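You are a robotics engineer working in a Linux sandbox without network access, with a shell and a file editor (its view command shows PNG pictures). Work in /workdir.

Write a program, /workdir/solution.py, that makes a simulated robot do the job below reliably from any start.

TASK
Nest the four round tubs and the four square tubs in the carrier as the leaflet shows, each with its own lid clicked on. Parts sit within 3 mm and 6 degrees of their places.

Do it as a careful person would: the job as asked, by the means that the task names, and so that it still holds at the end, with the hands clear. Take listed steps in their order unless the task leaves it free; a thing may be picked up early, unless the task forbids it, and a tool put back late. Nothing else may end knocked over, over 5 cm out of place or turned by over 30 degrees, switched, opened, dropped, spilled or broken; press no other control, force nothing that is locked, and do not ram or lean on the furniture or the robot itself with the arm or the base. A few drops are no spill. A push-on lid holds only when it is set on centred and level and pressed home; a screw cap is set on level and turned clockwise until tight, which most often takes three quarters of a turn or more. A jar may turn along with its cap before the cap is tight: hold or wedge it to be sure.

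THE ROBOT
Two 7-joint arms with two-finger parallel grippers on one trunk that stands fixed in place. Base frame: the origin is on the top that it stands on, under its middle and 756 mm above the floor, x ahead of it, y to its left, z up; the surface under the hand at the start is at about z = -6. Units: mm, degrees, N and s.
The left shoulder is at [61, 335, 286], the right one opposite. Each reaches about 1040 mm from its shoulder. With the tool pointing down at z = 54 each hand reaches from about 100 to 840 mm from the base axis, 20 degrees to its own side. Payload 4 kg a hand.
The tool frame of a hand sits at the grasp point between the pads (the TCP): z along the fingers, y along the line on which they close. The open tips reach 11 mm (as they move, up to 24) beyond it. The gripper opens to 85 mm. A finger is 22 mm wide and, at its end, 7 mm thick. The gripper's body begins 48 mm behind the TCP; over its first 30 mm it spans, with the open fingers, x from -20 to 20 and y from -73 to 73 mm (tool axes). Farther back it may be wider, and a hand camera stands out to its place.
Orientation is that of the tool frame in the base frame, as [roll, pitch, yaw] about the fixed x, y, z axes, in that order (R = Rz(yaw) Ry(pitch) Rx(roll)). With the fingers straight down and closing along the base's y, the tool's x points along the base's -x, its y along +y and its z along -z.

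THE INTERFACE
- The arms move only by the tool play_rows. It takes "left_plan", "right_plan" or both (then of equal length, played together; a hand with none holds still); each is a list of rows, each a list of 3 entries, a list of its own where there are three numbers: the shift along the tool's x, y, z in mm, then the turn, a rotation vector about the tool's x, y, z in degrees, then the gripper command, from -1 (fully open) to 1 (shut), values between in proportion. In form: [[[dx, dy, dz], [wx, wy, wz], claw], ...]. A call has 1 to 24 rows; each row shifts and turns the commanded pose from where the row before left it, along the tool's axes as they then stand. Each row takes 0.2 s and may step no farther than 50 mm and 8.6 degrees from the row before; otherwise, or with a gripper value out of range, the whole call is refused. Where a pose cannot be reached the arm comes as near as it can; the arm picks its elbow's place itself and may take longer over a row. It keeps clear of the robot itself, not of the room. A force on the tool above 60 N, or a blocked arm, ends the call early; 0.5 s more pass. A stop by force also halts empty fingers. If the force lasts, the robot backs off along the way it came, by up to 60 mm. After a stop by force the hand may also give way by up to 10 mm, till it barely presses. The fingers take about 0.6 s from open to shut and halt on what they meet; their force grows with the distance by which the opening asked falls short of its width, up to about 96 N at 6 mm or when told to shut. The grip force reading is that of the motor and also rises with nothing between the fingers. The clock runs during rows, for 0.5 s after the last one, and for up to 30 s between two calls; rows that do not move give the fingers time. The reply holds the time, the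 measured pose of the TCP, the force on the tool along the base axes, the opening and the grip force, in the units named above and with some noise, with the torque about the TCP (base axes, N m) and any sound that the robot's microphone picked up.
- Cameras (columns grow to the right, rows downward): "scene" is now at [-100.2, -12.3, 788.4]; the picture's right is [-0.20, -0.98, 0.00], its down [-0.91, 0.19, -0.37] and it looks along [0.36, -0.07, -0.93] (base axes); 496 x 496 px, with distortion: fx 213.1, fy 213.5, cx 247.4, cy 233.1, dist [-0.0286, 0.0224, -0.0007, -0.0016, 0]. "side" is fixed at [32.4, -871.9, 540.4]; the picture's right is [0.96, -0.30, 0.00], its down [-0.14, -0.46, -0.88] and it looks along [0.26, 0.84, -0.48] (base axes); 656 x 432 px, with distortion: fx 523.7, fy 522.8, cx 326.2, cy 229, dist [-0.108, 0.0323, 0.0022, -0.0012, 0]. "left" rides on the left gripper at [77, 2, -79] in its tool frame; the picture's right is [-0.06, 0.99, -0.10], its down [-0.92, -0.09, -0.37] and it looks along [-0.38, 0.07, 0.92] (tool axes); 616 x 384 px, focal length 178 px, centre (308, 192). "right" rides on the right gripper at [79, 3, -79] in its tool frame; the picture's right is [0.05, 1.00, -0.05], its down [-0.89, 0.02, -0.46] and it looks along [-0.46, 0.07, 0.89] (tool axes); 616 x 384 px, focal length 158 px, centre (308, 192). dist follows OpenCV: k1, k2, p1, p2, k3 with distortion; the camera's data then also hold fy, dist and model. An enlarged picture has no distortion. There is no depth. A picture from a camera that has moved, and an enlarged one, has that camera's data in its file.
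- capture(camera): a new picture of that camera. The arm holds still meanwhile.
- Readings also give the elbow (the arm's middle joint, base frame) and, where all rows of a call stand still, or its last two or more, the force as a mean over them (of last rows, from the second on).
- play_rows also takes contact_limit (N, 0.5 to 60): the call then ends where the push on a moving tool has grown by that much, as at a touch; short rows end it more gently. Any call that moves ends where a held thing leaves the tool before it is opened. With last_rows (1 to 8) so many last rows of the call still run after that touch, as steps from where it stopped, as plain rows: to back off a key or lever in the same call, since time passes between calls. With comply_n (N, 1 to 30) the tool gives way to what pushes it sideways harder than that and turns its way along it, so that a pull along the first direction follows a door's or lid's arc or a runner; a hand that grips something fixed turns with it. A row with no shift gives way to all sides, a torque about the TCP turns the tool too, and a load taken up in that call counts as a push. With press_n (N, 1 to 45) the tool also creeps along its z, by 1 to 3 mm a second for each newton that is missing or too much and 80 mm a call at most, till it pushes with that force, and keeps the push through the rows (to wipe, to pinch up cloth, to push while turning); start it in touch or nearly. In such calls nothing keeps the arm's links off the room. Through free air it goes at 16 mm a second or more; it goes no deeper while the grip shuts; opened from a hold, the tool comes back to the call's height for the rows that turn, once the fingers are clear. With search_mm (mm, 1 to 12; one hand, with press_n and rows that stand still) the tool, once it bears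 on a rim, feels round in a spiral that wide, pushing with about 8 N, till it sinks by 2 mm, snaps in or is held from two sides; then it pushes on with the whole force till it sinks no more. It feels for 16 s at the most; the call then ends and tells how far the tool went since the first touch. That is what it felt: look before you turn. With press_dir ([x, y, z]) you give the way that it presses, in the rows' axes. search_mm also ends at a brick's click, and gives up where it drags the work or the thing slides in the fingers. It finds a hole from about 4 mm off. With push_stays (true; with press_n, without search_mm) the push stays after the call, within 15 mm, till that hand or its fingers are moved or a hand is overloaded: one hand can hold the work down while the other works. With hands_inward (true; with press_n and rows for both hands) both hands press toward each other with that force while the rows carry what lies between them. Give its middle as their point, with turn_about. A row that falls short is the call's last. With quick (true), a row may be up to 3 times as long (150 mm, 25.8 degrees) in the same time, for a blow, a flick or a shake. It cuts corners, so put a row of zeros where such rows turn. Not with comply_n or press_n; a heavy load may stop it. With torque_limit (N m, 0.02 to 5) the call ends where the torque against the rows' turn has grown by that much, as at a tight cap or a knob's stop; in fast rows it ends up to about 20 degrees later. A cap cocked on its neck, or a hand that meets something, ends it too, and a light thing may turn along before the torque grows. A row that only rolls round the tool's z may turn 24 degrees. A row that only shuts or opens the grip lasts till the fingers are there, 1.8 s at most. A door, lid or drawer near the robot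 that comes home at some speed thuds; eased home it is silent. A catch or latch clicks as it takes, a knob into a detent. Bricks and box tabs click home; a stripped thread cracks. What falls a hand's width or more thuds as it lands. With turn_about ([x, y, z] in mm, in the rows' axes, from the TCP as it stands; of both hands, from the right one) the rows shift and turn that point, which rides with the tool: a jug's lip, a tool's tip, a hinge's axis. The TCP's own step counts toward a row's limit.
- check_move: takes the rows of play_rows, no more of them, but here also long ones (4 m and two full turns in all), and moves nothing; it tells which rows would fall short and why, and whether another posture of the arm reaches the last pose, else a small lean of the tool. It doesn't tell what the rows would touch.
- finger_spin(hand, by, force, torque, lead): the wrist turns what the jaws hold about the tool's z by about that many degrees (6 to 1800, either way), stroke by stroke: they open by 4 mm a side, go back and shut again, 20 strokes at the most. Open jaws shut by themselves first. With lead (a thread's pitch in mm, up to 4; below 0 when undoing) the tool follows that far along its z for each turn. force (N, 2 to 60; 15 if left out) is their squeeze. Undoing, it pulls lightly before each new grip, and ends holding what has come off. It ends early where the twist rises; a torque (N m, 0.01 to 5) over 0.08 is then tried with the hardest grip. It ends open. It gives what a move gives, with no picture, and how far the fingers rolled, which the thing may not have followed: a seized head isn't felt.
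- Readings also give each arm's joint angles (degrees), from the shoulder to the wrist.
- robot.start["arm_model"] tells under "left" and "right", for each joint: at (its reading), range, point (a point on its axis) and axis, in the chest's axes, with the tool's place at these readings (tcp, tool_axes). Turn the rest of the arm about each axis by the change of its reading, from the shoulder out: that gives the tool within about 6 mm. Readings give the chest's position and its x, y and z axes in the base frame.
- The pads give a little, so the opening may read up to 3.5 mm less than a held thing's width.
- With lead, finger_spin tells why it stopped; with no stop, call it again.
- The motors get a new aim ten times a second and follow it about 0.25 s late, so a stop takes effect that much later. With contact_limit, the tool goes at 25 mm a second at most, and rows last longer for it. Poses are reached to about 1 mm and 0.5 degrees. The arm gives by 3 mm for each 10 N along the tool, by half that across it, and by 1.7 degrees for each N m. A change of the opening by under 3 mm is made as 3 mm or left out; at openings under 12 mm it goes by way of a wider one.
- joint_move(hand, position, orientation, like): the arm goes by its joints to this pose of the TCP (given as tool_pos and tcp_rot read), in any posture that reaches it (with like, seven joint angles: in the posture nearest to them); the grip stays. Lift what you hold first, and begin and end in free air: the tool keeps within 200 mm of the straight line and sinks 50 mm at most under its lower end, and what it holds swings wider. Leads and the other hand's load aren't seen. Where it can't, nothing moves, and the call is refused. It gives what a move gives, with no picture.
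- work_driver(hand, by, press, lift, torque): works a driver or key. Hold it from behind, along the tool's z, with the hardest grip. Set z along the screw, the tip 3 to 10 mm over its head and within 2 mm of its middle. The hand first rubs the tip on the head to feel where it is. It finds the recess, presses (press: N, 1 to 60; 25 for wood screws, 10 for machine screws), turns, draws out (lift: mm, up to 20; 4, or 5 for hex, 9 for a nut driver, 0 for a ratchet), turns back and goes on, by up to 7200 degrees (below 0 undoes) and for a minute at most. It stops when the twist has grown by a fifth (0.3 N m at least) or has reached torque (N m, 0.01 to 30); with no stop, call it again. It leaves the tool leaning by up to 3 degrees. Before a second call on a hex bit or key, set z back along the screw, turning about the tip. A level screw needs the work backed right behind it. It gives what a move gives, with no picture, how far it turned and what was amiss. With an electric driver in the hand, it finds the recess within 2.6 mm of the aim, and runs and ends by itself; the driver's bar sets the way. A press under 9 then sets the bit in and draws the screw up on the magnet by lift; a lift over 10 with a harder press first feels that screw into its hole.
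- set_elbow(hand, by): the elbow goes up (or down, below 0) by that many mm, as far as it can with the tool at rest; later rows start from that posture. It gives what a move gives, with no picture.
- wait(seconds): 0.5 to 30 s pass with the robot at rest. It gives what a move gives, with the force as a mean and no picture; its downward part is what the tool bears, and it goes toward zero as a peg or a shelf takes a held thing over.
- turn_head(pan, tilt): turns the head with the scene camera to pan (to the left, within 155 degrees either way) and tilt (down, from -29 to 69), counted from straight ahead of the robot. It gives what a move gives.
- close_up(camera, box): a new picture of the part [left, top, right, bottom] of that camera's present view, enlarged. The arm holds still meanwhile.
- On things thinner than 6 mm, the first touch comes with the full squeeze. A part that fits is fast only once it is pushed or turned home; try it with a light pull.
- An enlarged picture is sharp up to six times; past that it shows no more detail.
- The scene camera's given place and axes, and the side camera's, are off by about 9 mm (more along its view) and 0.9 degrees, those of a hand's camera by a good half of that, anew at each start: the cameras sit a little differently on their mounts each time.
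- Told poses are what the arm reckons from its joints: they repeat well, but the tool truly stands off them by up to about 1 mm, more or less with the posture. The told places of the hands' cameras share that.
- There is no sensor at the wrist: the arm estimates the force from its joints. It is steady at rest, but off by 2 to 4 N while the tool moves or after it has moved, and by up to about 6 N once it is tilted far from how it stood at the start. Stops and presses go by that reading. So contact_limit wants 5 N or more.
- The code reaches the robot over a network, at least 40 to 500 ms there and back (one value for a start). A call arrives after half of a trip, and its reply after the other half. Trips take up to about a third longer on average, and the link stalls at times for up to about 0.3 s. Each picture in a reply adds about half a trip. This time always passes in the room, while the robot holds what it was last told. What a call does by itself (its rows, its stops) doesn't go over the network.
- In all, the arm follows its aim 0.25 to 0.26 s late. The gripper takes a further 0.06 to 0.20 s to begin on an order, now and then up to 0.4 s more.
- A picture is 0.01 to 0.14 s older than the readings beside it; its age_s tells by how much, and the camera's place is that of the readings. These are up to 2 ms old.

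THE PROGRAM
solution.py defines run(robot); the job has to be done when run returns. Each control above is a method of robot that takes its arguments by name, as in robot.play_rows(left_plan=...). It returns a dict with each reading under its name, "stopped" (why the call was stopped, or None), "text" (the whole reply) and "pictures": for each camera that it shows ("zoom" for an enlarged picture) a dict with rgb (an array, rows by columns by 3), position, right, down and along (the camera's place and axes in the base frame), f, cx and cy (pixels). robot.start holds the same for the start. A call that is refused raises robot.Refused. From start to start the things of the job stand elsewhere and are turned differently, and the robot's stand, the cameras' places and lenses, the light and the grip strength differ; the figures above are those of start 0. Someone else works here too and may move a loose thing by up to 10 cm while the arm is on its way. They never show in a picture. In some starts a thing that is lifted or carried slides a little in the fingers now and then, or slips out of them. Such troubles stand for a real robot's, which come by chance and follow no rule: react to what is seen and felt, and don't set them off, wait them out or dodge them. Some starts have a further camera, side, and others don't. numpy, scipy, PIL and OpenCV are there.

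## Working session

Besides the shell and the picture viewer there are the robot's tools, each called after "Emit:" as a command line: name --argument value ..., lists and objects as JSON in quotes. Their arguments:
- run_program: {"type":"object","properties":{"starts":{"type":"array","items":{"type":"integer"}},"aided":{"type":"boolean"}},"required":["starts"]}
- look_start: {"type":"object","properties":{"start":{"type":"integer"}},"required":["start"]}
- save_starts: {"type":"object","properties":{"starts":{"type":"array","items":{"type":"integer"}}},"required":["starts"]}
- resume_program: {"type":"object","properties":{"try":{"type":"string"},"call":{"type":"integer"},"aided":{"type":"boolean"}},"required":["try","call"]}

Start 0 reads:
time_s: 0.0
left_tool_pos: [442.5, 125.0, 337.0]
left_tcp_rot: [-180.0, 0.0, 180.0]
left_wrist_force: [0.0, 0.0, 0.0]
left_wrist_torque: [0.0, 0.0, 0.0]
left_gripper_width: 85.2
left_gripper_force: 0.0
left_joint angles: [7.3, 19.6, -30.1, 79.9, 9.7, 83.1, 142.8]
left_elbow: [197.9, 318.8, 683.2]
right_tool_pos: [487.8, -239.0, 325.8]
right_tcp_rot: [180.0, 0.0, 180.0]
right_wrist_force: [0.0, 0.0, 0.0]
right_wrist_torque: [0.0, 0.0, 0.0]
right_gripper_width: 85.2
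right_gripper_force: 0.2
right_joint angles: [-26.9, 29.9, -64.6, 80.5, 26.8, 86.1, 143.6]
right_elbow: [239.2, -431.0, 653.1]
chest position: [-0.0, -0.2, 285.7]
chest axes: [[1.0, 0.0001, 0.0], [-0.0001, 1.0, 0.0], [0.0, 0.0, 1.0]]
head pan, tilt: [-11.6, 68.4]
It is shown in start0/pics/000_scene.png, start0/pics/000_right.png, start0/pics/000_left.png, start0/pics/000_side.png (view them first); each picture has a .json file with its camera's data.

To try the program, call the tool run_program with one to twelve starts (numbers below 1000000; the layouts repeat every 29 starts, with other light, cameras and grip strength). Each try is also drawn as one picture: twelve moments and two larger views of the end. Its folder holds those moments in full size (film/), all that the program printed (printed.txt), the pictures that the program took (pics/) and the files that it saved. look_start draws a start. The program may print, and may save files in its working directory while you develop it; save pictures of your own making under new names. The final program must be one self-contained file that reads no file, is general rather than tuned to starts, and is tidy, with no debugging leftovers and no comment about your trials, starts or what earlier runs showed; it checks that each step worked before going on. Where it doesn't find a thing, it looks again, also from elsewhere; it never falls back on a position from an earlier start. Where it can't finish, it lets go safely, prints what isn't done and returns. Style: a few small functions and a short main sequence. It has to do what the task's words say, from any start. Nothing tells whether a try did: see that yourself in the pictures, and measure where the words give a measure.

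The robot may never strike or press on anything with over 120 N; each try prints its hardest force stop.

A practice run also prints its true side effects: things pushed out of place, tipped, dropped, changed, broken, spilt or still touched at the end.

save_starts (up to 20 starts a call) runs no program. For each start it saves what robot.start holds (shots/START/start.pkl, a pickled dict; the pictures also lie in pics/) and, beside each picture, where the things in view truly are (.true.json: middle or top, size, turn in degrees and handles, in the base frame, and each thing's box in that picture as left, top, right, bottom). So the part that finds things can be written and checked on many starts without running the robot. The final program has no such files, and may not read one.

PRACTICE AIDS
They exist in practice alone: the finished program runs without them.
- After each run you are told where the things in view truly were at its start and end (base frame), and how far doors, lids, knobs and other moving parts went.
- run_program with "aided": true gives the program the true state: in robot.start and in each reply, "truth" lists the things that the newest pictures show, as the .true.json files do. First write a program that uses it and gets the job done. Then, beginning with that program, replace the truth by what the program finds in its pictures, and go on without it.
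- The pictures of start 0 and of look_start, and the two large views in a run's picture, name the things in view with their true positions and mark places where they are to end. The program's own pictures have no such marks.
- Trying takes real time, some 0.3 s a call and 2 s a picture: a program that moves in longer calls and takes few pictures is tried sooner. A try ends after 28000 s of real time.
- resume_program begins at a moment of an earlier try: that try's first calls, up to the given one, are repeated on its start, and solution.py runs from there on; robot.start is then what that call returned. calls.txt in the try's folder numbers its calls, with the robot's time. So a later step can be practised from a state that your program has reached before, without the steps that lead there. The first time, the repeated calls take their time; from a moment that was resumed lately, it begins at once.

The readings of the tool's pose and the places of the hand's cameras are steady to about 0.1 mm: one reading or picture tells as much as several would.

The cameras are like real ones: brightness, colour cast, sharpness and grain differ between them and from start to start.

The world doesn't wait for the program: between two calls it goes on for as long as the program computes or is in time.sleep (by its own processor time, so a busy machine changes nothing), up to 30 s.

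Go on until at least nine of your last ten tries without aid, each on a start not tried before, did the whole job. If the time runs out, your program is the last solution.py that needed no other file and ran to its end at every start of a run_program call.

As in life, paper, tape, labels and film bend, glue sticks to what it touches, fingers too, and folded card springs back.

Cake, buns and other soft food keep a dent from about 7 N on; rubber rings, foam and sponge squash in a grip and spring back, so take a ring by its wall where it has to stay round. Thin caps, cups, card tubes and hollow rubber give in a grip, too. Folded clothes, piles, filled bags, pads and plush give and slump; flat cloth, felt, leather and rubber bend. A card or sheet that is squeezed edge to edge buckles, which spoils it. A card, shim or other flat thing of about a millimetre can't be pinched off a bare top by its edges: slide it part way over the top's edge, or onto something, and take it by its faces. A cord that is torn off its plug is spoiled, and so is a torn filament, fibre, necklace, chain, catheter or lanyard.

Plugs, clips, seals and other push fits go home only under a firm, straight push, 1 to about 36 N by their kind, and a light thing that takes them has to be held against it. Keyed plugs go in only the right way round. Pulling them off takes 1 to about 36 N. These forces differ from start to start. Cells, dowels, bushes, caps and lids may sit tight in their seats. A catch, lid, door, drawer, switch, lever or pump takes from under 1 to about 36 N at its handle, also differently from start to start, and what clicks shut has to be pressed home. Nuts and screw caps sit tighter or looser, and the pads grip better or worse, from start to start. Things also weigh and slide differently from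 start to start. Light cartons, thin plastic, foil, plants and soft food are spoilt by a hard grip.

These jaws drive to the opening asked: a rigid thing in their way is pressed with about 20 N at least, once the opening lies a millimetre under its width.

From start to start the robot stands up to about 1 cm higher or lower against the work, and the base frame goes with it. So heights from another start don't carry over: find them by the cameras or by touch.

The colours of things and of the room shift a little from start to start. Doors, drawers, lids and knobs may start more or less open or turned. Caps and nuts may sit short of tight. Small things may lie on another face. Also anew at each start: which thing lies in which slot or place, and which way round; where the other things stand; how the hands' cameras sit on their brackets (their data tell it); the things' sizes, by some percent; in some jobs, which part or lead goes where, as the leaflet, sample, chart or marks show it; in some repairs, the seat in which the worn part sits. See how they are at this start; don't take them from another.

```bash
cd /workdir; ls -laR . | head -50; cat start0/pics/*.json; nproc; free -g; python3 -c "import cv2, numpy, scipy; print(cv2.__version__, numpy.__version__, scipy.__version__)"; python3 --version
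```

```text
.:
total 16
drwxr-xr-x  4 agent agent 4096 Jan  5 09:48 .
drwxr-xr-x 22 root  root  4096 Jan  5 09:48 ..
drwxr-xr-x  2 agent agent 4096 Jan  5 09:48 pics
drwxr-xr-x  3 agent agent 4096 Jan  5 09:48 start0

./pics:
total 8
drwxr-xr-x 2 agent agent 4096 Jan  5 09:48 .
drwxr-xr-x 4 agent agent 4096 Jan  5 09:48 ..

./start0:
total 12
drwxr-xr-x 3 agent agent 4096 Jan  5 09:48 .
drwxr-xr-x 4 agent agent 4096 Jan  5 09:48 ..
drwxr-xr-x 2 agent agent 4096 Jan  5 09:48 pics

./start0/pics:
total 1424
drwxr-xr-x 2 agent agent   4096 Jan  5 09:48 .
drwxr-xr-x 3 agent agent   4096 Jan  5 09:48 ..
-rw-r--r-- 1 agent agent    195 Jan  1  1970 000_left.json
-rw-r--r-- 1 agent agent 297749 Jan  1  1970 000_left.png
-rw-r--r-- 1 agent agent    196 Jan  1  1970 000_right.json
-rw-r--r-- 1 agent agent 318892 Jan  1  1970 000_right.png
-rw-r--r-- 1 agent agent    276 Jan  1  1970 000_scene.json
-rw-r--r-- 1 agent agent 346004 Jan  1  1970 000_scene.png
-rw-r--r-- 1 agent agent    271 Jan  1  1970 000_side.json
-rw-r--r-- 1 agent agent 464674 Jan  1  1970 000_side.png
{"position": [364.7, 127.2, 417.1], "right": [0.0547, 0.9938, 0.0968], "down": [0.9231, -0.0873, 0.3747], "along": [0.3808, 0.0689, -0.9221], "f": 177.5, "cx": 308.0, "cy": 192.0, "age_s": 0.086}{"position": [410.1, -236.6, 404.4], "right": [-0.0478, 0.9975, 0.0523], "down": [0.8878, 0.0185, 0.4599], "along": [0.4577, 0.0684, -0.8865], "f": 158.4, "cx": 308.0, "cy": 192.0, "age_s": 0.088}{"position": [-100.2, -12.3, 788.4], "right": [-0.201, -0.9796, 0.0], "down": [-0.9109, 0.1869, -0.3678], "along": [0.3603, -0.0739, -0.9299], "f": 213.1, "cx": 247.4, "cy": 233.1, "fy": 213.5, "dist": [-0.0286, 0.0224, -0.0007, -0.0016, 0], "model": "radial", "age_s": 0.075}{"position": [32.4, -871.9, 540.4], "right": [0.9551, -0.2963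, 0.0], "down": [-0.1421, -0.4579, -0.8776], "along": [0.26, 0.8382, -0.4795], "f": 523.7, "cx": 326.2, "cy": 229.0, "fy": 522.8, "dist": [-0.108, 0.0323, 0.0022, -0.0012, 0], "model": "radial", "age_s": 0.102}2
               total        used        free      shared  buff/cache   available
Mem:               3           0           3           0           0           3
Swap:              0           0           0
4.12.0 2.3.5 1.16.1
Python 3.13.15
```

View /workdir/start0/pics/000_scene.png

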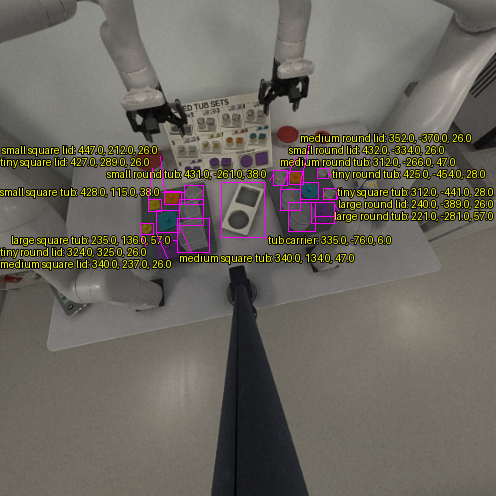

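View /workdir/start0/pics/000_right.png

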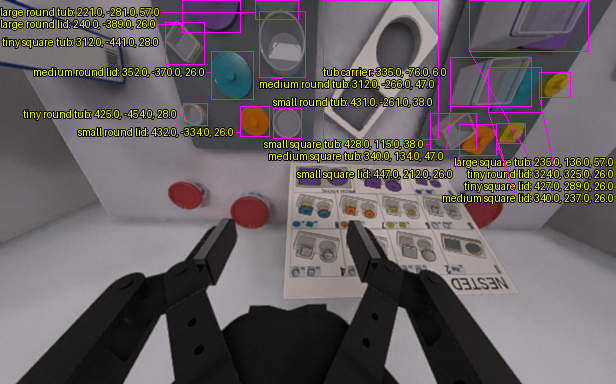

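View /workdir/start0/pics/000_left.png

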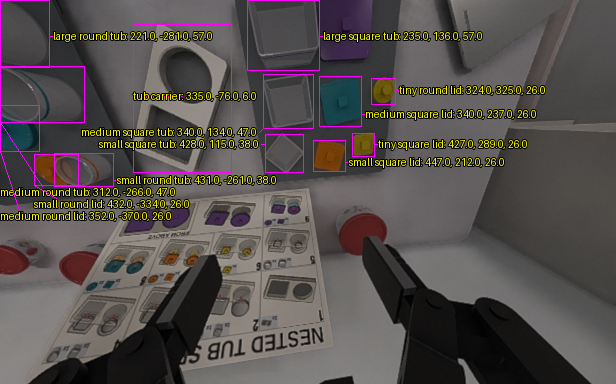

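View /workdir/start0/pics/000_side.png

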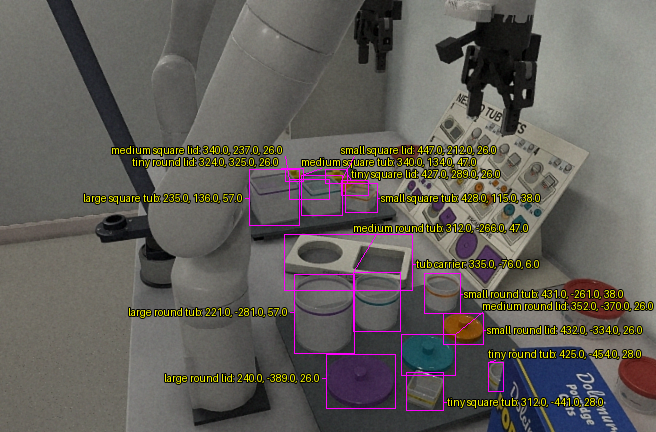

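Emit:
save_starts --starts '[0,1,2,3,4,5,6,7,8,9,10,11,12,13,14,15,16,17,18,19]'

```text
shots/0: start.pkl, pics/000_scene.true.json, pics/000_right.true.json, pics/000_left.true.json, pics/000_side.true.json
shots/1: start.pkl, pics/000_scene.true.json, pics/000_right.true.json, pics/000_left.true.json, pics/000_side.true.json
shots/2: start.pkl, pics/000_scene.true.json, pics/000_right.true.json, pics/000_left.true.json, pics/000_side.true.json
shots/3: start.pkl, pics/000_scene.true.json, pics/000_right.true.json, pics/000_left.true.json, pics/000_side.true.json
shots/4: start.pkl, pics/000_scene.true.json, pics/000_right.true.json, pics/000_left.true.json, pics/000_side.true.json
shots/5: start.pkl, pics/000_scene.true.json, pics/000_right.true.json, pics/000_left.true.json, pics/000_side.true.json
shots/6: start.pkl, pics/000_scene.true.json, pics/000_right.true.json, pics/000_left.true.json, pics/000_side.true.json
shots/7: start.pkl, pics/000_scene.true.json, pics/000_right.true.json, pics/000_left.true.json, pics/000_side.true.json
shots/8: start.pkl, pics/000_scene.true.json, pics/000_right.true.json, pics/000_left.true.json, pics/000_side.true.json
shots/9: start.pkl, pics/000_scene.true.json, pics/000_right.true.json, pics/000_left.true.json, pics/000_side.true.json
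shots/10: start.pkl, pics/000_scene.true.json, pics/000_right.true.json, pics/000_left.true.json, pics/000_side.true.json
shots/11: start.pkl, pics/000_scene.true.json, pics/000_right.true.json, pics/000_left.true.json, pics/000_side.true.json
shots/12: start.pkl, pics/000_scene.true.json, pics/000_right.true.json, pics/000_left.true.json, pics/000_side.true.json
shots/13: start.pkl, pics/000_scene.true.json, pics/000_right.true.json, pics/000_left.true.json, pics/000_side.true.json
shots/14: start.pkl, pics/000_scene.true.json, pics/000_right.true.json, pics/000_left.true.json, pics/000_side.true.json
shots/15: start.pkl, pics/000_scene.true.json, pics/000_right.true.json, pics/000_left.true.json, pics/000_side.true.json
shots/16: start.pkl, pics/000_scene.true.json, pics/000_right.true.json, pics/000_left.true.json, pics/000_side.true.json
shots/17: start.pkl, pics/000_scene.true.json, pics/000_right.true.json, pics/000_left.true.json, pics/000_side.true.json
shots/18: start.pkl, pics/000_scene.true.json, pics/000_right.true.json, pics/000_left.true.json, pics/000_side.true.json
shots/19: start.pkl, pics/000_scene.true.json, pics/000_right.true.json, pics/000_left.true.json, pics/000_side.true.json
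```

```bash
cd /workdir; ls -R shots/0; cat shots/0/pics/*scene.true.json
```

```text
shots/0:
pics
start.pkl

shots/0/pics:
000_left.json
000_left.png
000_left.true.json
000_right.json
000_right.png
000_right.true.json
000_scene.json
000_scene.png
000_scene.true.json
000_side.json
000_side.png
000_side.true.json
{"time_s": 0.0, "things": [{"name": "tub carrier", "centre": [335.0, -76.0, 6.0], "size": [228.0, 114.0, 24.0], "yaw": -31.0, "tilt": 0, "foot_top_z": [-6.0, 18.0], "box": [221, 182, 264, 237]}, {"name": "tiny round tub", "centre": [425.0, -454.0, 28.0], "size": [40.0, 40.0, 26.0], "yaw": -17.0, "tilt": 0, "foot_top_z": [15.0, 41.0], "box": [317, 168, 328, 178]}, {"name": "small round tub", "centre": [431.0, -261.0, 38.0], "size": [56.0, 56.0, 46.0], "yaw": -29.0, "tilt": 0, "foot_top_z": [15.0, 60.0], "box": [273, 170, 287, 185]}, {"name": "medium round tub", "centre": [312.0, -266.0, 47.0], "size": [72.0, 72.0, 65.0], "yaw": 97.0, "tilt": 0, "foot_top_z": [15.0, 80.0], "box": [280, 189, 300, 210]}, {"name": "large round tub", "centre": [221.0, -281.0, 57.0], "size": [88.0, 88.0, 85.0], "yaw": -105.0, "tilt": 0, "foot_top_z": [15.0, 99.0], "box": [288, 202, 315, 231]}, {"name": "tiny square tub", "centre": [312.0, -441.0, 28.0], "size": [40.0, 40.0, 26.0], "yaw": 135.0, "tilt": 0, "foot_top_z": [15.0, 41.0], "box": [323, 188, 336, 199]}, {"name": "small square tub", "centre": [428.0, 115.0, 38.0], "size": [56.0, 56.0, 46.0], "yaw": -44.0, "tilt": 0, "foot_top_z": [15.0, 60.0], "box": [184, 185, 203, 204]}, {"name": "medium square tub", "centre": [340.0, 134.0, 47.0], "size": [72.0, 72.0, 65.0], "yaw": -174.0, "tilt": 0, "foot_top_z": [15.0, 80.0], "box": [179, 199, 203, 225]}, {"name": "large square tub", "centre": [235.0, 136.0, 57.0], "size": [88.0, 88.0, 85.0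], "yaw": 5.0, "tilt": 0, "foot_top_z": [15.0, 99.0], "box": [177, 218, 209, 252]}, {"name": "tiny round lid", "centre": [324.0, 325.0, 26.0], "size": [45.0, 45.0, 22.0], "yaw": 125.0, "tilt": 0, "foot_top_z": [15.0, 36.0], "box": [140, 223, 153, 234]}, {"name": "small round lid", "centre": [432.0, -334.0, 26.0], "size": [61.0, 61.0, 22.0], "yaw": -82.0, "tilt": 0, "foot_top_z": [15.0, 36.0], "box": [289, 171, 303, 184]}, {"name": "medium round lid", "centre": [352.0, -370.0, 26.0], "size": [77.0, 77.0, 22.0], "yaw": 75.0, "tilt": 0, "foot_top_z": [15.0, 36.0], "box": [300, 182, 318, 199]}, {"name": "large round lid", "centre": [240.0, -389.0, 26.0], "size": [93.0, 93.0, 22.0], "yaw": -7.0, "tilt": 0, "foot_top_z": [15.0, 36.0], "box": [311, 202, 334, 223]}, {"name": "tiny square lid", "centre": [427.0, 289.0, 26.0], "size": [45.0, 45.0, 22.0], "yaw": -88.0, "tilt": 0, "foot_top_z": [15.0, 36.0], "box": [148, 199, 161, 211]}, {"name": "small square lid", "centre": [447.0, 212.0, 26.0], "size": [61.0, 61.0, 22.0], "yaw": 165.0, "tilt": 0, "foot_top_z": [15.0, 36.0], "box": [164, 191, 181, 204]}, {"name": "medium square lid", "centre": [340.0, 237.0, 26.0], "size": [77.0, 77.0, 22.0], "yaw": -81.0, "tilt": 0, "foot_top_z": [15.0, 36.0], "box": [156, 210, 179, 232]}]}
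```

Emit:
save_starts --starts '[20,21,22,23,24,25,26,27,28]'

```text
shots/20: start.pkl, pics/000_scene.true.json, pics/000_right.true.json, pics/000_left.true.json, pics/000_side.true.json
shots/21: start.pkl, pics/000_scene.true.json, pics/000_right.true.json, pics/000_left.true.json, pics/000_side.true.json
shots/22: start.pkl, pics/000_scene.true.json, pics/000_right.true.json, pics/000_left.true.json, pics/000_side.true.json
shots/23: start.pkl, pics/000_scene.true.json, pics/000_right.true.json, pics/000_left.true.json, pics/000_side.true.json
shots/24: start.pkl, pics/000_scene.true.json, pics/000_right.true.json, pics/000_left.true.json, pics/000_side.true.json
shots/25: start.pkl, pics/000_scene.true.json, pics/000_right.true.json, pics/000_left.true.json, pics/000_side.true.json
shots/26: start.pkl, pics/000_scene.true.json, pics/000_right.true.json, pics/000_left.true.json, pics/000_side.true.json
shots/27: start.pkl, pics/000_scene.true.json, pics/000_right.true.json, pics/000_left.true.json, pics/000_side.true.json
shots/28: start.pkl, pics/000_scene.true.json, pics/000_right.true.json, pics/000_left.true.json, pics/000_side.true.json
```

```bash
cd /workdir; cat > /tmp/a.py <<'E'
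import pickle, json, glob
d=pickle.load(open('shots/0/start.pkl','rb'))
for k,v in d.items():
    if k!='pictures': print(k, v)
print({k:list(v.keys()) for k,v in d['pictures'].items()})
for s in range(20):
    T={}
    for f in glob.glob(f'shots/{s}/pics/*.true.json'):
        for t in json.load(open(f))['things']: T[t['name']]=t
    print('---',s,len(T))
    if s<4:
      for n,t in T.items(): print('  ',n,t['centre'],t['size'],t['yaw'],t['tilt'],t['foot_top_z'], {k:v for k,v in t.items() if k not in('name','centre','size','yaw','tilt','foot_top_z','box')})
E
python3 /tmp/a.py
```

```text
stopped None
text time_s: 0.0
left_tool_pos: [442.5, 125.0, 337.0]
left_tcp_rot: [-180.0, 0.0, 180.0]
left_wrist_force: [0.0, 0.0, 0.0]
left_wrist_torque: [0.0, 0.0, 0.0]
left_gripper_width: 85.2
left_gripper_force: 0.0
left_joint angles: [7.3, 19.6, -30.1, 79.9, 9.7, 83.1, 142.8]
left_elbow: [197.9, 318.8, 683.2]
right_tool_pos: [487.8, -239.0, 325.8]
right_tcp_rot: [180.0, 0.0, 180.0]
right_wrist_force: [0.0, 0.0, 0.0]
right_wrist_torque: [0.0, 0.0, 0.0]
right_gripper_width: 85.2
right_gripper_force: 0.2
right_joint angles: [-26.9, 29.9, -64.6, 80.5, 26.8, 86.1, 143.6]
right_elbow: [239.2, -431.0, 653.1]
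chest position: [-0.0, -0.2, 285.7]
chest axes: [[1.0, 0.0001, 0.0], [-0.0001, 1.0, 0.0], [0.0, 0.0, 1.0]]
head pan, tilt: [-11.6, 68.4]
time_s 0.0
left_tool_pos [442.5, 125.0, 337.0]
left_tcp_rot [-180.0, 0.0, 180.0]
left_wrist_force [0.0, 0.0, 0.0]
left_wrist_torque [0.0, 0.0, 0.0]
left_gripper_width 85.2
left_gripper_force 0.0
left_joint angles [7.3, 19.6, -30.1, 79.9, 9.7, 83.1, 142.8]
left_elbow [197.9, 318.8, 683.2]
right_tool_pos [487.8, -239.0, 325.8]
right_tcp_rot [180.0, 0.0, 180.0]
right_wrist_force [0.0, 0.0, 0.0]
right_wrist_torque [0.0, 0.0, 0.0]
right_gripper_width 85.2
right_gripper_force 0.2
right_joint angles [-26.9, 29.9, -64.6, 80.5, 26.8, 86.1, 143.6]
right_elbow [239.2, -431.0, 653.1]
chest position [-0.0, -0.2, 285.7]
chest axes [[1.0, 0.0001, 0.0], [-0.0001, 1.0, 0.0], [0.0, 0.0, 1.0]]
head pan, tilt [-11.6, 68.4]
arm_model {'left': {'at': [7.34, 19.57, -30.06, 79.91, 9.75, 83.12, 142.85], 'range': [[-175.0, 175.0], [-126.0, 126.0], [-175.0, 175.0], [2.0, 145.0], [-175.0, 175.0], [-117.0, 117.0], [-175.0, 175.0]], 'point': [[60.0, 330.0, -128.3], [60.7, 335.3, 0.0], [131.4, 332.6, 198.3], [197.6, 318.5, 397.5], [358.9, 188.6, 373.5], [442.6, 124.9, 360.8], [442.5, 124.9, 193.3]], 'axis': [[0.0, 0.0, -1.0], [0.1278, 0.9918, 0.0], [0.3323, -0.0428, 0.9422], [0.5788, 0.798, -0.1678], [0.7914, -0.5993, -0.1204], [0.6037, 0.7972, 0.0003], [-0.0002, 0.0005, -1.0]], 'slides': [False, False, False, False, False, False, False], 'tcp': [442.4, 124.9, 51.3], 'tool_axes': [[-1.0, -0.0003, 0.0002], [-0.0003, 1.0, 0.0005], [-0.0002, 0.0005, -1.0]]}, 'right': {'at': [-26.86, 29.9, -64.63, 80.47, 26.83, 86.1, 143.58], 'range': [[-175.0, 175.0], [-126.0, 126.0], [-175.0, 175.0], [2.0, 145.0], [-175.0, 175.0], [-117.0, 117.0], [-175.0, 175.0]], 'point': [[60.0, -330.0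, -128.3], [57.6, -334.8, 0.0], [148.3, -387.9, 182.4], [238.6, -430.6, 367.6], [402.8, -302.4, 356.5], [487.7, -239.6, 349.4], [487.7, -239.3, 182.0]], 'axis': [[0.0, 0.0, 1.0], [0.4518, 0.8921, 0.0], [-0.4448, 0.2252, -0.8669], [-0.5052, 0.7361, 0.4505], [-0.803, -0.5922, 0.0671], [-0.5935, 0.8048, 0.0002], [-0.0007, -0.0007, 1.0]], 'slides': [False, False, False, False, False, False, False], 'tcp': [487.8, -239.2, 39.9], 'tool_axes': [[-1.0, 0.0003, -0.0007], [0.0003, 1.0, 0.0007], [0.0007, 0.0007, -1.0]]}}
{'scene': ['position', 'right', 'down', 'along', 'f', 'cx', 'cy', 'fy', 'dist', 'model', 'age_s', 'rgb'], 'right': ['position', 'right', 'down', 'along', 'f', 'cx', 'cy', 'age_s', 'rgb'], 'left': ['position', 'right', 'down', 'along', 'f', 'cx', 'cy', 'age_s', 'rgb'], 'side': ['position', 'right', 'down', 'along', 'f', 'cx', 'cy', 'fy', 'dist', 'model', 'age_s', 'rgb']}
--- 0 16
   tub carrier [335.0, -76.0, 6.0] [228.0, 114.0, 24.0] -31.0 0 [-6.0, 18.0] {}
   tiny round tub [425.0, -454.0, 28.0] [40.0, 40.0, 26.0] -17.0 0 [15.0, 41.0] {}
   small round tub [431.0, -261.0, 38.0] [56.0, 56.0, 46.0] -29.0 0 [15.0, 60.0] {}
   medium round tub [312.0, -266.0, 47.0] [72.0, 72.0, 65.0] 97.0 0 [15.0, 80.0] {}
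   large round tub [221.0, -281.0, 57.0] [88.0, 88.0, 85.0] -105.0 0 [15.0, 99.0] {}
   tiny square tub [312.0, -441.0, 28.0] [40.0, 40.0, 26.0] 135.0 0 [15.0, 41.0] {}
   small square tub [428.0, 115.0, 38.0] [56.0, 56.0, 46.0] -44.0 0 [15.0, 60.0] {}
   medium square tub [340.0, 134.0, 47.0] [72.0, 72.0, 65.0] -174.0 0 [15.0, 80.0] {}
   large square tub [235.0, 136.0, 57.0] [88.0, 88.0, 85.0] 5.0 0 [15.0, 99.0] {}
   tiny round lid [324.0, 325.0, 26.0] [45.0, 45.0, 22.0] 125.0 0 [15.0, 36.0] {}
   small round lid [432.0, -334.0, 26.0] [61.0, 61.0, 22.0] -82.0 0 [15.0, 36.0] {}
   medium round lid [352.0, -370.0, 26.0] [77.0, 77.0, 22.0] 75.0 0 [15.0, 36.0] {}
   large round lid [240.0, -389.0, 26.0] [93.0, 93.0, 22.0] -7.0 0 [15.0, 36.0] {}
   tiny square lid [427.0, 289.0, 26.0] [45.0, 45.0, 22.0] -88.0 0 [15.0, 36.0] {}
   small square lid [447.0, 212.0, 26.0] [61.0, 61.0, 22.0] 165.0 0 [15.0, 36.0] {}
   medium square lid [340.0, 237.0, 26.0] [77.0, 77.0, 22.0] -81.0 0 [15.0, 36.0] {}
--- 1 16
   tub carrier [325.0, 194.0, 6.0] [237.0, 118.0, 25.0] 90.0 0 [-7.0, 18.0] {}
   tiny round tub [362.0, -187.0, 28.0] [42.0, 42.0, 27.0] -143.0 0 [14.0, 41.0] {}
   small round tub [395.0, 17.0, 38.0] [58.0, 58.0, 47.0] -126.0 0 [14.0, 62.0] {}
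   medium round tub [291.0, 8.0, 48.0] [75.0, 75.0, 67.0] -68.0 0 [14.0, 82.0] {}
   large round tub [193.0, -10.0, 58.0] [91.0, 91.0, 88.0] -52.0 0 [14.0, 102.0] {}
   tiny square tub [467.0, 665.0, 28.0] [42.0, 42.0, 27.0] 154.0 0 [14.0, 41.0] {}
   small square tub [483.0, 477.0, 38.0] [58.0, 58.0, 47.0] -123.0 0 [14.0, 62.0] {}
   medium square tub [376.0, 469.0, 48.0] [75.0, 75.0, 67.0] -131.0 0 [14.0, 82.0] {}
   large square tub [269.0, 473.0, 58.0] [91.0, 91.0, 88.0] -4.0 0 [14.0, 102.0] {}
   tiny round lid [375.0, 669.0, 25.0] [47.0, 47.0, 22.0] 90.0 0 [14.0, 37.0] {}
   small round lid [474.0, 584.0, 25.0] [64.0, 64.0, 22.0] 63.0 0 [14.0, 37.0] {}
   medium round lid [295.0, -100.0, 25.0] [80.0, 80.0, 22.0] 104.0 0 [14.0, 37.0] {}
   large round lid [172.0, -119.0, 25.0] [97.0, 97.0, 22.0] 61.0 0 [14.0, 37.0] {}
   tiny square lid [288.0, -213.0, 25.0] [47.0, 47.0, 22.0] 34.0 0 [14.0, 37.0] {}
   small square lid [387.0, -112.0, 25.0] [64.0, 64.0, 22.0] -171.0 0 [14.0, 37.0] {}
   medium square lid [377.0, 581.0, 25.0] [80.0, 80.0, 22.0] 177.0 0 [14.0, 37.0] {}
--- 2 16
   tub carrier [286.0, 257.0, 8.0] [232.0, 116.0, 24.0] -19.0 0 [-4.0, 20.0] {}
   tiny round tub [351.0, -165.0, 32.0] [41.0, 41.0, 26.0] -31.0 0 [18.0, 45.0] {}
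   small round tub [151.0, 465.0, 42.0] [57.0, 57.0, 46.0] -36.0 0 [18.0, 65.0] {}
   medium round tub [227.0, 486.0, 51.0] [73.0, 73.0, 66.0] -63.0 0 [18.0, 85.0] {}
   large round tub [355.0, 522.0, 61.0] [90.0, 90.0, 86.0] 144.0 0 [18.0, 104.0] {}
   tiny square tub [222.0, 681.0, 32.0] [41.0, 41.0, 26.0] 93.0 0 [18.0, 45.0] {}
   small square tub [199.0, 4.0, 42.0] [57.0, 57.0, 46.0] 11.0 0 [18.0, 65.0] {}
   medium square tub [306.0, 16.0, 51.0] [73.0, 73.0, 66.0] -123.0 0 [18.0, 85.0] {}
   large square tub [426.0, 42.0, 61.0] [90.0, 90.0, 86.0] 105.0 0 [18.0, 104.0] {}
   tiny round lid [109.0, 653.0, 29.0] [46.0, 46.0, 22.0] 172.0 0 [18.0, 40.0] {}
   small round lid [247.0, -72.0, 29.0] [62.0, 62.0, 22.0] -34.0 0 [18.0, 40.0] {}
   medium round lid [333.0, -84.0, 29.0] [79.0, 79.0, 22.0] 24.0 0 [18.0, 40.0] {}
   large round lid [313.0, 659.0, 29.0] [95.0, 95.0, 22.0] 64.0 0 [18.0, 40.0] {}
   tiny square lid [268.0, -156.0, 29.0] [46.0, 46.0, 22.0] 40.0 0 [18.0, 40.0] {}
   small square lid [129.0, 546.0, 29.0] [62.0, 62.0, 22.0] 80.0 0 [18.0, 40.0] {}
   medium square lid [217.0, 575.0, 29.0] [79.0, 79.0, 22.0] 3.0 0 [18.0, 40.0] {}
--- 3 16
   tub carrier [278.0, -30.0, 9.0] [240.0, 120.0, 25.0] 161.0 0 [-3.0, 22.0] {}
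   tiny round tub [318.0, -434.0, 31.0] [42.0, 42.0, 27.0] -157.0 0 [17.0, 45.0] {}
   small round tub [231.0, 149.0, 41.0] [59.0, 59.0, 48.0] -106.0 0 [17.0, 65.0] {}
   medium round tub [312.0, 150.0, 52.0] [76.0, 76.0, 69.0] -172.0 0 [17.0, 86.0] {}
   large round tub [419.0, 173.0, 62.0] [93.0, 93.0, 89.0] -32.0 0 [17.0, 106.0] {}
   tiny square tub [328.0, 317.0, 31.0] [42.0, 42.0, 27.0] -100.0 0 [17.0, 45.0] {}
   small square tub [284.0, -277.0, 41.0] [59.0, 59.0, 48.0] -6.0 0 [17.0, 65.0] {}
   medium square tub [386.0, -271.0, 52.0] [76.0, 76.0, 69.0] 93.0 0 [17.0, 86.0] {}
   large square tub [485.0, -254.0, 62.0] [93.0, 93.0, 89.0] 99.0 0 [17.0, 106.0] {}
   tiny round lid [197.0, 318.0, 29.0] [48.0, 48.0, 23.0] -177.0 0 [17.0, 40.0] {}
   small round lid [221.0, 228.0, 29.0] [65.0, 65.0, 23.0] -73.0 0 [17.0, 40.0] {}
   medium round lid [307.0, 243.0, 29.0] [81.0, 81.0, 23.0] -88.0 0 [17.0, 40.0] {}
   large round lid [517.0, -368.0, 29.0] [98.0, 98.0, 23.0] 169.0 0 [17.0, 40.0] {}
   tiny square lid [423.0, -444.0, 29.0] [48.0, 48.0, 23.0] -16.0 0 [17.0, 40.0] {}
   small square lid [274.0, -363.0, 29.0] [65.0, 65.0, 23.0] 79.0 0 [17.0, 40.0] {}
   medium square lid [395.0, -365.0, 29.0] [81.0, 81.0, 23.0] 99.0 0 [17.0, 40.0] {}
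--- 4 16
--- 5 16
--- 6 16
--- 7 16
--- 8 16
--- 9 16
--- 10 16
--- 11 16
--- 12 16
--- 13 16
--- 14 16
--- 15 16
--- 16 16
--- 17 16
--- 18 16
--- 19 16
```

```bash
cd /workdir; mkdir -p dev view; cat > dev/common.py <<'E'
import pickle, json, glob, numpy as np, cv2
def start(s): return pickle.load(open(f'/workdir/shots/{s}/start.pkl','rb'))
def truth(s):
    T={}
    for f in glob.glob(f'/workdir/shots/{s}/pics/*.true.json'):
        for t in json.load(open(f))['things']: T[t['name']]=t
    return T
def save(name,rgb): cv2.imwrite('/workdir/view/'+name, cv2.cvtColor(np.ascontiguousarray(rgb),cv2.COLOR_RGB2BGR))
def mosaic(ims,cols):
    h=max(i.shape[0] for i in ims); w=max(i.shape[1] for i in ims)
    rows=(len(ims)+cols-1)//cols
    M=np.zeros((rows*h,cols*w,3),np.uint8)
    for k,i in enumerate(ims):
        M[(k//cols)*h:(k//cols)*h+i.shape[0],(k%cols)*w:(k%cols)*w+i.shape[1]]=i
    return M
E
cat > /tmp/a.py <<'E'
import sys; sys.path.insert(0,'/workdir/dev')
from common import *
ims=[]
for s in range(29):
    d=start(s); T=truth(s)
    c=T['tub carrier']
    P=np.array([t['centre'] for t in T.values()])
    print(s,len(T),list(d['pictures']),c['centre'],c['size'],c['yaw'],c['foot_top_z'],T['large round tub']['foot_top_z'],'x',P[:,0].min(),P[:,0].max(),'y',P[:,1].min(),P[:,1].max(), d['head pan, tilt'], [ (p['rgb'].shape[:2],round(p['f'])) for p in d['pictures'].values()][:3], max(t['tilt'] for t in T.values()))
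    print('     ',d['left_tool_pos'],d['left_tcp_rot'],d['right_tool_pos'],d['right_tcp_rot'],d['pictures']['scene']['position'])
    im=d['pictures']['scene']['rgb'].copy(); cv2.putText(im,str(s),(5,20),0,0.7,(255,255,0),2)
    ims.append(im[:360])
save('scenes0.png',mosaic(ims[:12],4)); save('scenes1.png',mosaic(ims[12:24],4));save('scenes2.png',mosaic(ims[24:],4))
E
python3 /tmp/a.py
```

```text
0 16 ['scene', 'right', 'left', 'side'] [335.0, -76.0, 6.0] [228.0, 114.0, 24.0] -31.0 [-6.0, 18.0] [15.0, 99.0] x 221.0 447.0 y -454.0 325.0 [-11.6, 68.4] [((496, 496), 213), ((384, 616), 158), ((384, 616), 178)] 0
      [442.5, 125.0, 337.0] [-180.0, 0.0, 180.0] [487.8, -239.0, 325.8] [180.0, 0.0, 180.0] [-100.2  -12.3  788.4]
1 16 ['scene', 'right', 'left', 'side'] [325.0, 194.0, 6.0] [237.0, 118.0, 25.0] 90.0 [-7.0, 18.0] [14.0, 102.0] x 172.0 483.0 y -213.0 669.0 [20.0, 68.8] [((496, 496), 212), ((384, 616), 161), ((384, 616), 169)] 0
      [477.8, 581.3, 272.5] [180.0, 0.0, 179.9] [374.4, 41.5, 275.0] [-180.0, 0.1, 179.9] [-103.1   20.7  788.1]
2 16 ['scene', 'right', 'left', 'side'] [286.0, 257.0, 8.0] [232.0, 116.0, 24.0] -19.0 [-4.0, 20.0] [18.0, 104.0] x 109.0 426.0 y -165.0 681.0 [29.1, 59.1] [((496, 496), 278), ((384, 616), 184), ((384, 616), 171)] 0
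      [207.4, 781.0, 263.9] [180.0, 0.0, 179.8] [372.1, 48.0, 319.4] [-180.0, -0.1, 180.0] [-95.1  36.  799.4]
3 16 ['scene', 'right', 'left', 'side'] [278.0, -30.0, 9.0] [240.0, 120.0, 25.0] 161.0 [-3.0, 22.0] [17.0, 106.0] x 197.0 517.0 y -444.0 318.0 [-6.6, 56.9] [((496, 496), 212), ((384, 616), 193), ((384, 616), 162)] 0
      [448.2, 101.6, 282.7] [179.8, 0.1, 179.7] [457.6, -294.2, 322.0] [-180.0, 0.1, 179.9] [-83.5  -8.8 802.3]
4 16 ['scene', 'right', 'left', 'side'] [265.0, 275.0, 2.0] [211.0, 106.0, 22.0] -114.0 [-9.0, 13.0] [11.0, 89.0] x 142.0 385.0 y -133.0 664.0 [25.5, 62.0] [((496, 496), 227), ((384, 616), 161), ((384, 616), 158)] 0
      [440.5, 609.7, 315.3] [180.0, 0.0, 180.0] [375.2, 30.8, 271.3] [180.0, 0.0, 180.0] [-96.5  30.3 795.7]
5 16 ['scene', 'right', 'left', 'side'] [258.0, 274.0, 11.0] [229.0, 114.0, 24.0] -93.0 [-1.0, 23.0] [20.0, 104.0] x 113.0 430.0 y -115.0 715.0 [32.7, 58.5] [((496, 496), 201), ((384, 616), 163), ((384, 616), 178)] 0
      [70.4, 805.8, 275.1] [-180.0, 0.0, -180.0] [451.7, 87.3, 250.3] [180.0, 0.0, -180.0] [-96.8  40.6 800.3]
6 16 ['scene', 'right', 'left', 'side'] [274.0, 371.0, 3.0] [231.0, 116.0, 24.0] -146.0 [-9.0, 16.0] [12.0, 98.0] x 140.0 397.0 y -43.0 721.0 [37.1, 67.8] [((496, 496), 251), ((384, 616), 156), ((384, 616), 170)] 0
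      [206.4, 781.1, 273.4] [-180.0, 0.0, -180.0] [371.4, 57.4, 234.1] [-180.0, -0.1, -180.0] [-110.5   37.5  789.1]
7 16 ['scene', 'right', 'left', 'side'] [324.0, 226.0, 12.0] [241.0, 120.0, 25.0] 173.0 [-1.0, 24.0] [21.0, 110.0] x 195.0 484.0 y -163.0 648.0 [26.6, 60.7] [((496, 496), 250), ((384, 616), 187), ((384, 616), 182)] 0
      [494.9, 506.5, 248.3] [179.9, 0.0, 180.0] [374.1, 35.7, 252.4] [179.9, 0.0, -179.8] [-95.6  32.2 797.4]
8 16 ['scene', 'right', 'left', 'side'] [329.0, -77.0, 4.0] [212.0, 106.0, 22.0] 143.0 [-7.0, 15.0] [13.0, 92.0] x 232.0 464.0 y -531.0 342.0 [-9.3, 53.4] [((496, 496), 244), ((384, 616), 171), ((384, 616), 165)] 0
      [444.5, 118.4, 244.4] [180.0, 0.0, -180.0] [463.4, -284.4, 311.8] [-180.0, 0.1, 179.9] [-79.7 -13.2 807.2]
9 16 ['scene', 'right', 'left', 'side'] [276.0, 31.0, 2.0] [220.0, 110.0, 23.0] -116.0 [-9.0, 14.0] [12.0, 93.0] x 196.0 479.0 y -363.0 432.0 [5.8, 63.1] [((496, 496), 260), ((384, 616), 174), ((384, 616), 182)] 0
      [522.6, 150.2, 235.7] [180.0, 0.1, 180.0] [481.1, -253.1, 252.6] [179.9, 0.1, 180.0] [-91.6   7.  794.4]
10 16 ['scene', 'right', 'left', 'side'] [233.0, -169.0, 5.0] [212.0, 106.0, 22.0] 121.0 [-6.0, 16.0] [15.0, 93.0] x 170.0 468.0 y -575.0 229.0 [-18.5, 65.4] [((496, 496), 261), ((384, 616), 170), ((384, 616), 170)] 0
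      [537.0, -82.4, 285.4] [180.0, 0.0, 180.0] [414.8, -526.0, 344.8] [180.0, -0.1, -179.9] [-97.8 -20.8 791.8]
11 16 ['scene', 'right', 'left', 'side'] [348.0, 14.0, 8.0] [214.0, 107.0, 22.0] -90.0 [-4.0, 19.0] [17.0, 97.0] x 226.0 452.0 y -374.0 440.0 [1.7, 59.1] [((496, 496), 211), ((384, 616), 174), ((384, 616), 186)] 0
      [543.5, 6.2, 328.8] [-180.0, 0.0, -180.0] [451.7, -378.1, 325.0] [180.0, 0.0, -180.0] [-85.8   2.1 799.4]
12 16 ['scene', 'right', 'left', 'side'] [295.0, 269.0, 7.0] [232.0, 116.0, 24.0] -51.0 [-6.0, 19.0] [15.0, 101.0] x 130.0 411.0 y -184.0 705.0 [25.6, 62.6] [((496, 496), 205), ((384, 616), 187), ((384, 616), 187)] 0
      [207.9, 781.8, 262.6] [-180.0, 0.0, -179.9] [376.6, 10.6, 333.7] [-180.0, 0.0, 179.9] [-97.4  30.1 795. ]
13 16 ['scene', 'right', 'left', 'side'] [340.0, -91.0, 6.0] [212.0, 106.0, 22.0] -5.0 [-5.0, 18.0] [17.0, 96.0] x 161.0 436.0 y -503.0 383.0 [-8.0, 56.4] [((496, 496), 218), ((384, 616), 168), ((384, 616), 166)] 0
      [376.4, 11.4, 262.2] [-179.9, 0.0, -180.0] [433.6, -328.3, 313.0] [180.0, 0.0, 179.9] [-83.  -10.8 803.1]
14 16 ['scene', 'right', 'left', 'side'] [284.0, 139.0, 11.0] [211.0, 106.0, 22.0] -23.0 [0.0, 22.0] [20.0, 98.0] x 202.0 538.0 y -178.0 589.0 [16.9, 57.8] [((496, 496), 244), ((384, 616), 171), ((384, 616), 183)] 0
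      [417.4, 625.6, 311.0] [-180.0, 0.0, 180.0] [371.3, 59.8, 318.7] [-180.0, 0.0, 179.9] [-87.3  22.  801.2]
15 16 ['scene', 'right', 'left', 'side'] [278.0, 247.0, 5.0] [232.0, 116.0, 24.0] 150.0 [-7.0, 17.0] [13.0, 99.0] x 159.0 400.0 y -164.0 675.0 [33.0, 58.5] [((496, 496), 216), ((384, 616), 183), ((384, 616), 184)] 0
      [460.1, 594.8, 237.9] [-179.9, 0.0, 179.9] [372.4, 53.4, 267.6] [-180.0, 0.0, 179.9] [-97.2  40.8 800.1]
16 16 ['scene', 'right', 'left', 'side'] [320.0, -2.0, 11.0] [217.0, 109.0, 23.0] 99.0 [0.0, 23.0] [20.0, 100.0] x 241.0 461.0 y -431.0 385.0 [0.8, 51.8] [((496, 496), 214), ((384, 616), 159), ((384, 616), 184)] 0
      [447.9, 103.8, 320.7] [-180.0, 0.0, 179.9] [481.5, -252.2, 267.0] [180.0, 0.1, 179.9] [-76.9   1.2 809.5]
17 16 ['scene', 'right', 'left', 'side'] [296.0, 215.0, 5.0] [212.0, 106.0, 22.0] -28.0 [-6.0, 16.0] [16.0, 95.0] x 167.0 496.0 y -168.0 539.0 [15.7, 56.5] [((496, 496), 260), ((384, 616), 193), ((384, 616), 158)] 0
      [429.4, 558.7, 248.8] [179.9, 0.0, 180.0] [375.6, -10.6, 330.9] [179.9, 0.0, -180.0] [-85.3  21.  802.9]
18 16 ['scene', 'right', 'left', 'side'] [374.0, 220.0, 4.0] [221.0, 110.0, 23.0] 76.0 [-7.0, 16.0] [15.0, 96.0] x 193.0 544.0 y -214.0 597.0 [13.4, 57.9] [((496, 496), 264), ((384, 616), 179), ((384, 616), 180)] 0
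      [536.4, 447.5, 240.9] [180.0, 0.0, 179.9] [375.6, -20.7, 334.6] [180.0, 0.0, 179.9] [-86.3  17.7 801. ]
19 16 ['scene', 'right', 'left', 'side'] [374.0, -15.0, 7.0] [228.0, 114.0, 24.0] -40.0 [-5.0, 19.0] [15.0, 99.0] x 208.0 460.0 y -451.0 388.0 [-5.6, 68.8] [((496, 496), 208), ((384, 616), 159), ((384, 616), 165)] 0
      [451.3, 89.1, 305.7] [180.0, 0.0, 180.0] [526.7, -380.9, 303.7] [180.0, 0.0, -180.0] [-99.8  -5.9 788. ]
20 16 ['scene', 'right', 'left', 'side'] [255.0, 332.0, 8.0] [233.0, 116.0, 25.0] -179.0 [-4.0, 21.0] [19.0, 105.0] x 96.0 424.0 y -140.0 736.0 [29.5, 61.6] [((496, 496), 237), ((384, 616), 176), ((384, 616), 180)] 0
      [475.3, 583.0, 282.7] [180.0, 0.0, -179.9] [374.1, 38.2, 339.9] [179.9, 0.0, -179.9] [-98.4  34.8 796.3]
21 16 ['scene', 'right', 'left', 'side'] [214.0, -195.0, 12.0] [231.0, 115.0, 24.0] -8.0 [0.0, 24.0] [20.0, 106.0] x 194.0 427.0 y -555.0 273.0 [-13.5, 62.1] [((496, 496), 209), ((384, 616), 179), ((384, 616), 177)] 0
      [540.5, -53.2, 310.3] [180.0, 0.1, 179.9] [414.9, -627.1, 293.8] [179.9, 0.1, 179.8] [-91.8 -16.3 795.6]
22 16 ['scene', 'right', 'left', 'side'] [338.0, 202.0, 10.0] [214.0, 107.0, 23.0] 32.0 [-1.0, 21.0] [20.0, 100.0] x 154.0 450.0 y -239.0 658.0 [20.6, 66.0] [((496, 496), 231), ((384, 616), 180), ((384, 616), 191)] 0
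      [475.0, 485.5, 267.8] [-180.0, 0.1, 179.9] [375.7, -12.7, 250.6] [179.9, 0.0, -179.8] [-99.5  22.7 791.1]
23 16 ['scene', 'right', 'left', 'side'] [260.0, 27.0, 6.0] [220.0, 110.0, 23.0] -85.0 [-5.0, 18.0] [15.0, 96.0] x 189.0 444.0 y -402.0 433.0 [1.7, 64.4] [((496, 496), 274), ((384, 616), 165), ((384, 616), 159)] 0
      [464.3, 282.4, 281.2] [-180.0, 0.0, 180.0] [438.8, -136.8, 327.4] [-180.0, 0.1, -179.9] [-93.1   2.  792.9]
24 16 ['scene', 'right', 'left', 'side'] [331.0, 71.0, 6.0] [234.0, 117.0, 25.0] -159.0 [-7.0, 18.0] [13.0, 100.0] x 164.0 411.0 y -421.0 449.0 [1.2, 62.9] [((496, 496), 202), ((384, 616), 186), ((384, 616), 174)] 0
      [482.1, 400.8, 338.4] [-180.0, 0.0, 179.9] [444.9, -114.9, 277.3] [-180.0, 0.1, -179.9] [-91.    1.4 794.6]
25 16 ['scene', 'right', 'left', 'side'] [263.0, -60.0, 3.0] [212.0, 106.0, 22.0] 2.0 [-8.0, 15.0] [12.0, 91.0] x 206.0 445.0 y -434.0 343.0 [-5.9, 68.8] [((496, 496), 234), ((384, 616), 182), ((384, 616), 181)] 0
      [393.1, 237.6, 322.5] [-180.0, -0.1, 180.0] [439.3, -135.3, 321.0] [180.0, 0.0, 180.0] [-99.8  -6.1 788.1]
26 16 ['scene', 'right', 'left', 'side'] [358.0, -86.0, 6.0] [216.0, 108.0, 23.0] 178.0 [-6.0, 17.0] [17.0, 97.0] x 177.0 507.0 y -483.0 296.0 [-10.7, 58.6] [((496, 496), 233), ((384, 616), 185), ((384, 616), 169)] 0
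      [438.1, 139.2, 288.4] [-180.0, 0.0, -180.0] [447.9, -307.7, 330.7] [-179.9, 0.1, 179.9] [-86.5 -14.  800.1]
27 16 ['scene', 'right', 'left', 'side'] [292.0, 66.0, 6.0] [215.0, 108.0, 23.0] 156.0 [-5.0, 18.0] [17.0, 97.0] x 137.0 502.0 y -272.0 437.0 [8.3, 61.7] [((496, 496), 231), ((384, 616), 157), ((384, 616), 162)] 0
      [533.9, 328.8, 262.7] [-180.0, 0.0, 179.9] [451.7, -84.7, 281.6] [-180.0, 0.0, 180.0] [-90.   10.3 796.2]
28 16 ['scene', 'right', 'left', 'side'] [301.0, 337.0, 8.0] [223.0, 111.0, 23.0] 11.0 [-4.0, 20.0] [16.0, 98.0] x 115.0 386.0 y -148.0 722.0 [26.0, 55.1] [((496, 496), 229), ((384, 616), 195), ((384, 616), 189)] 0
      [208.0, 781.6, 245.1] [-180.0, 0.0, 180.0] [375.1, 31.0, 279.8] [179.9, 0.1, -180.0] [-88.7  34.7 804.8]
```

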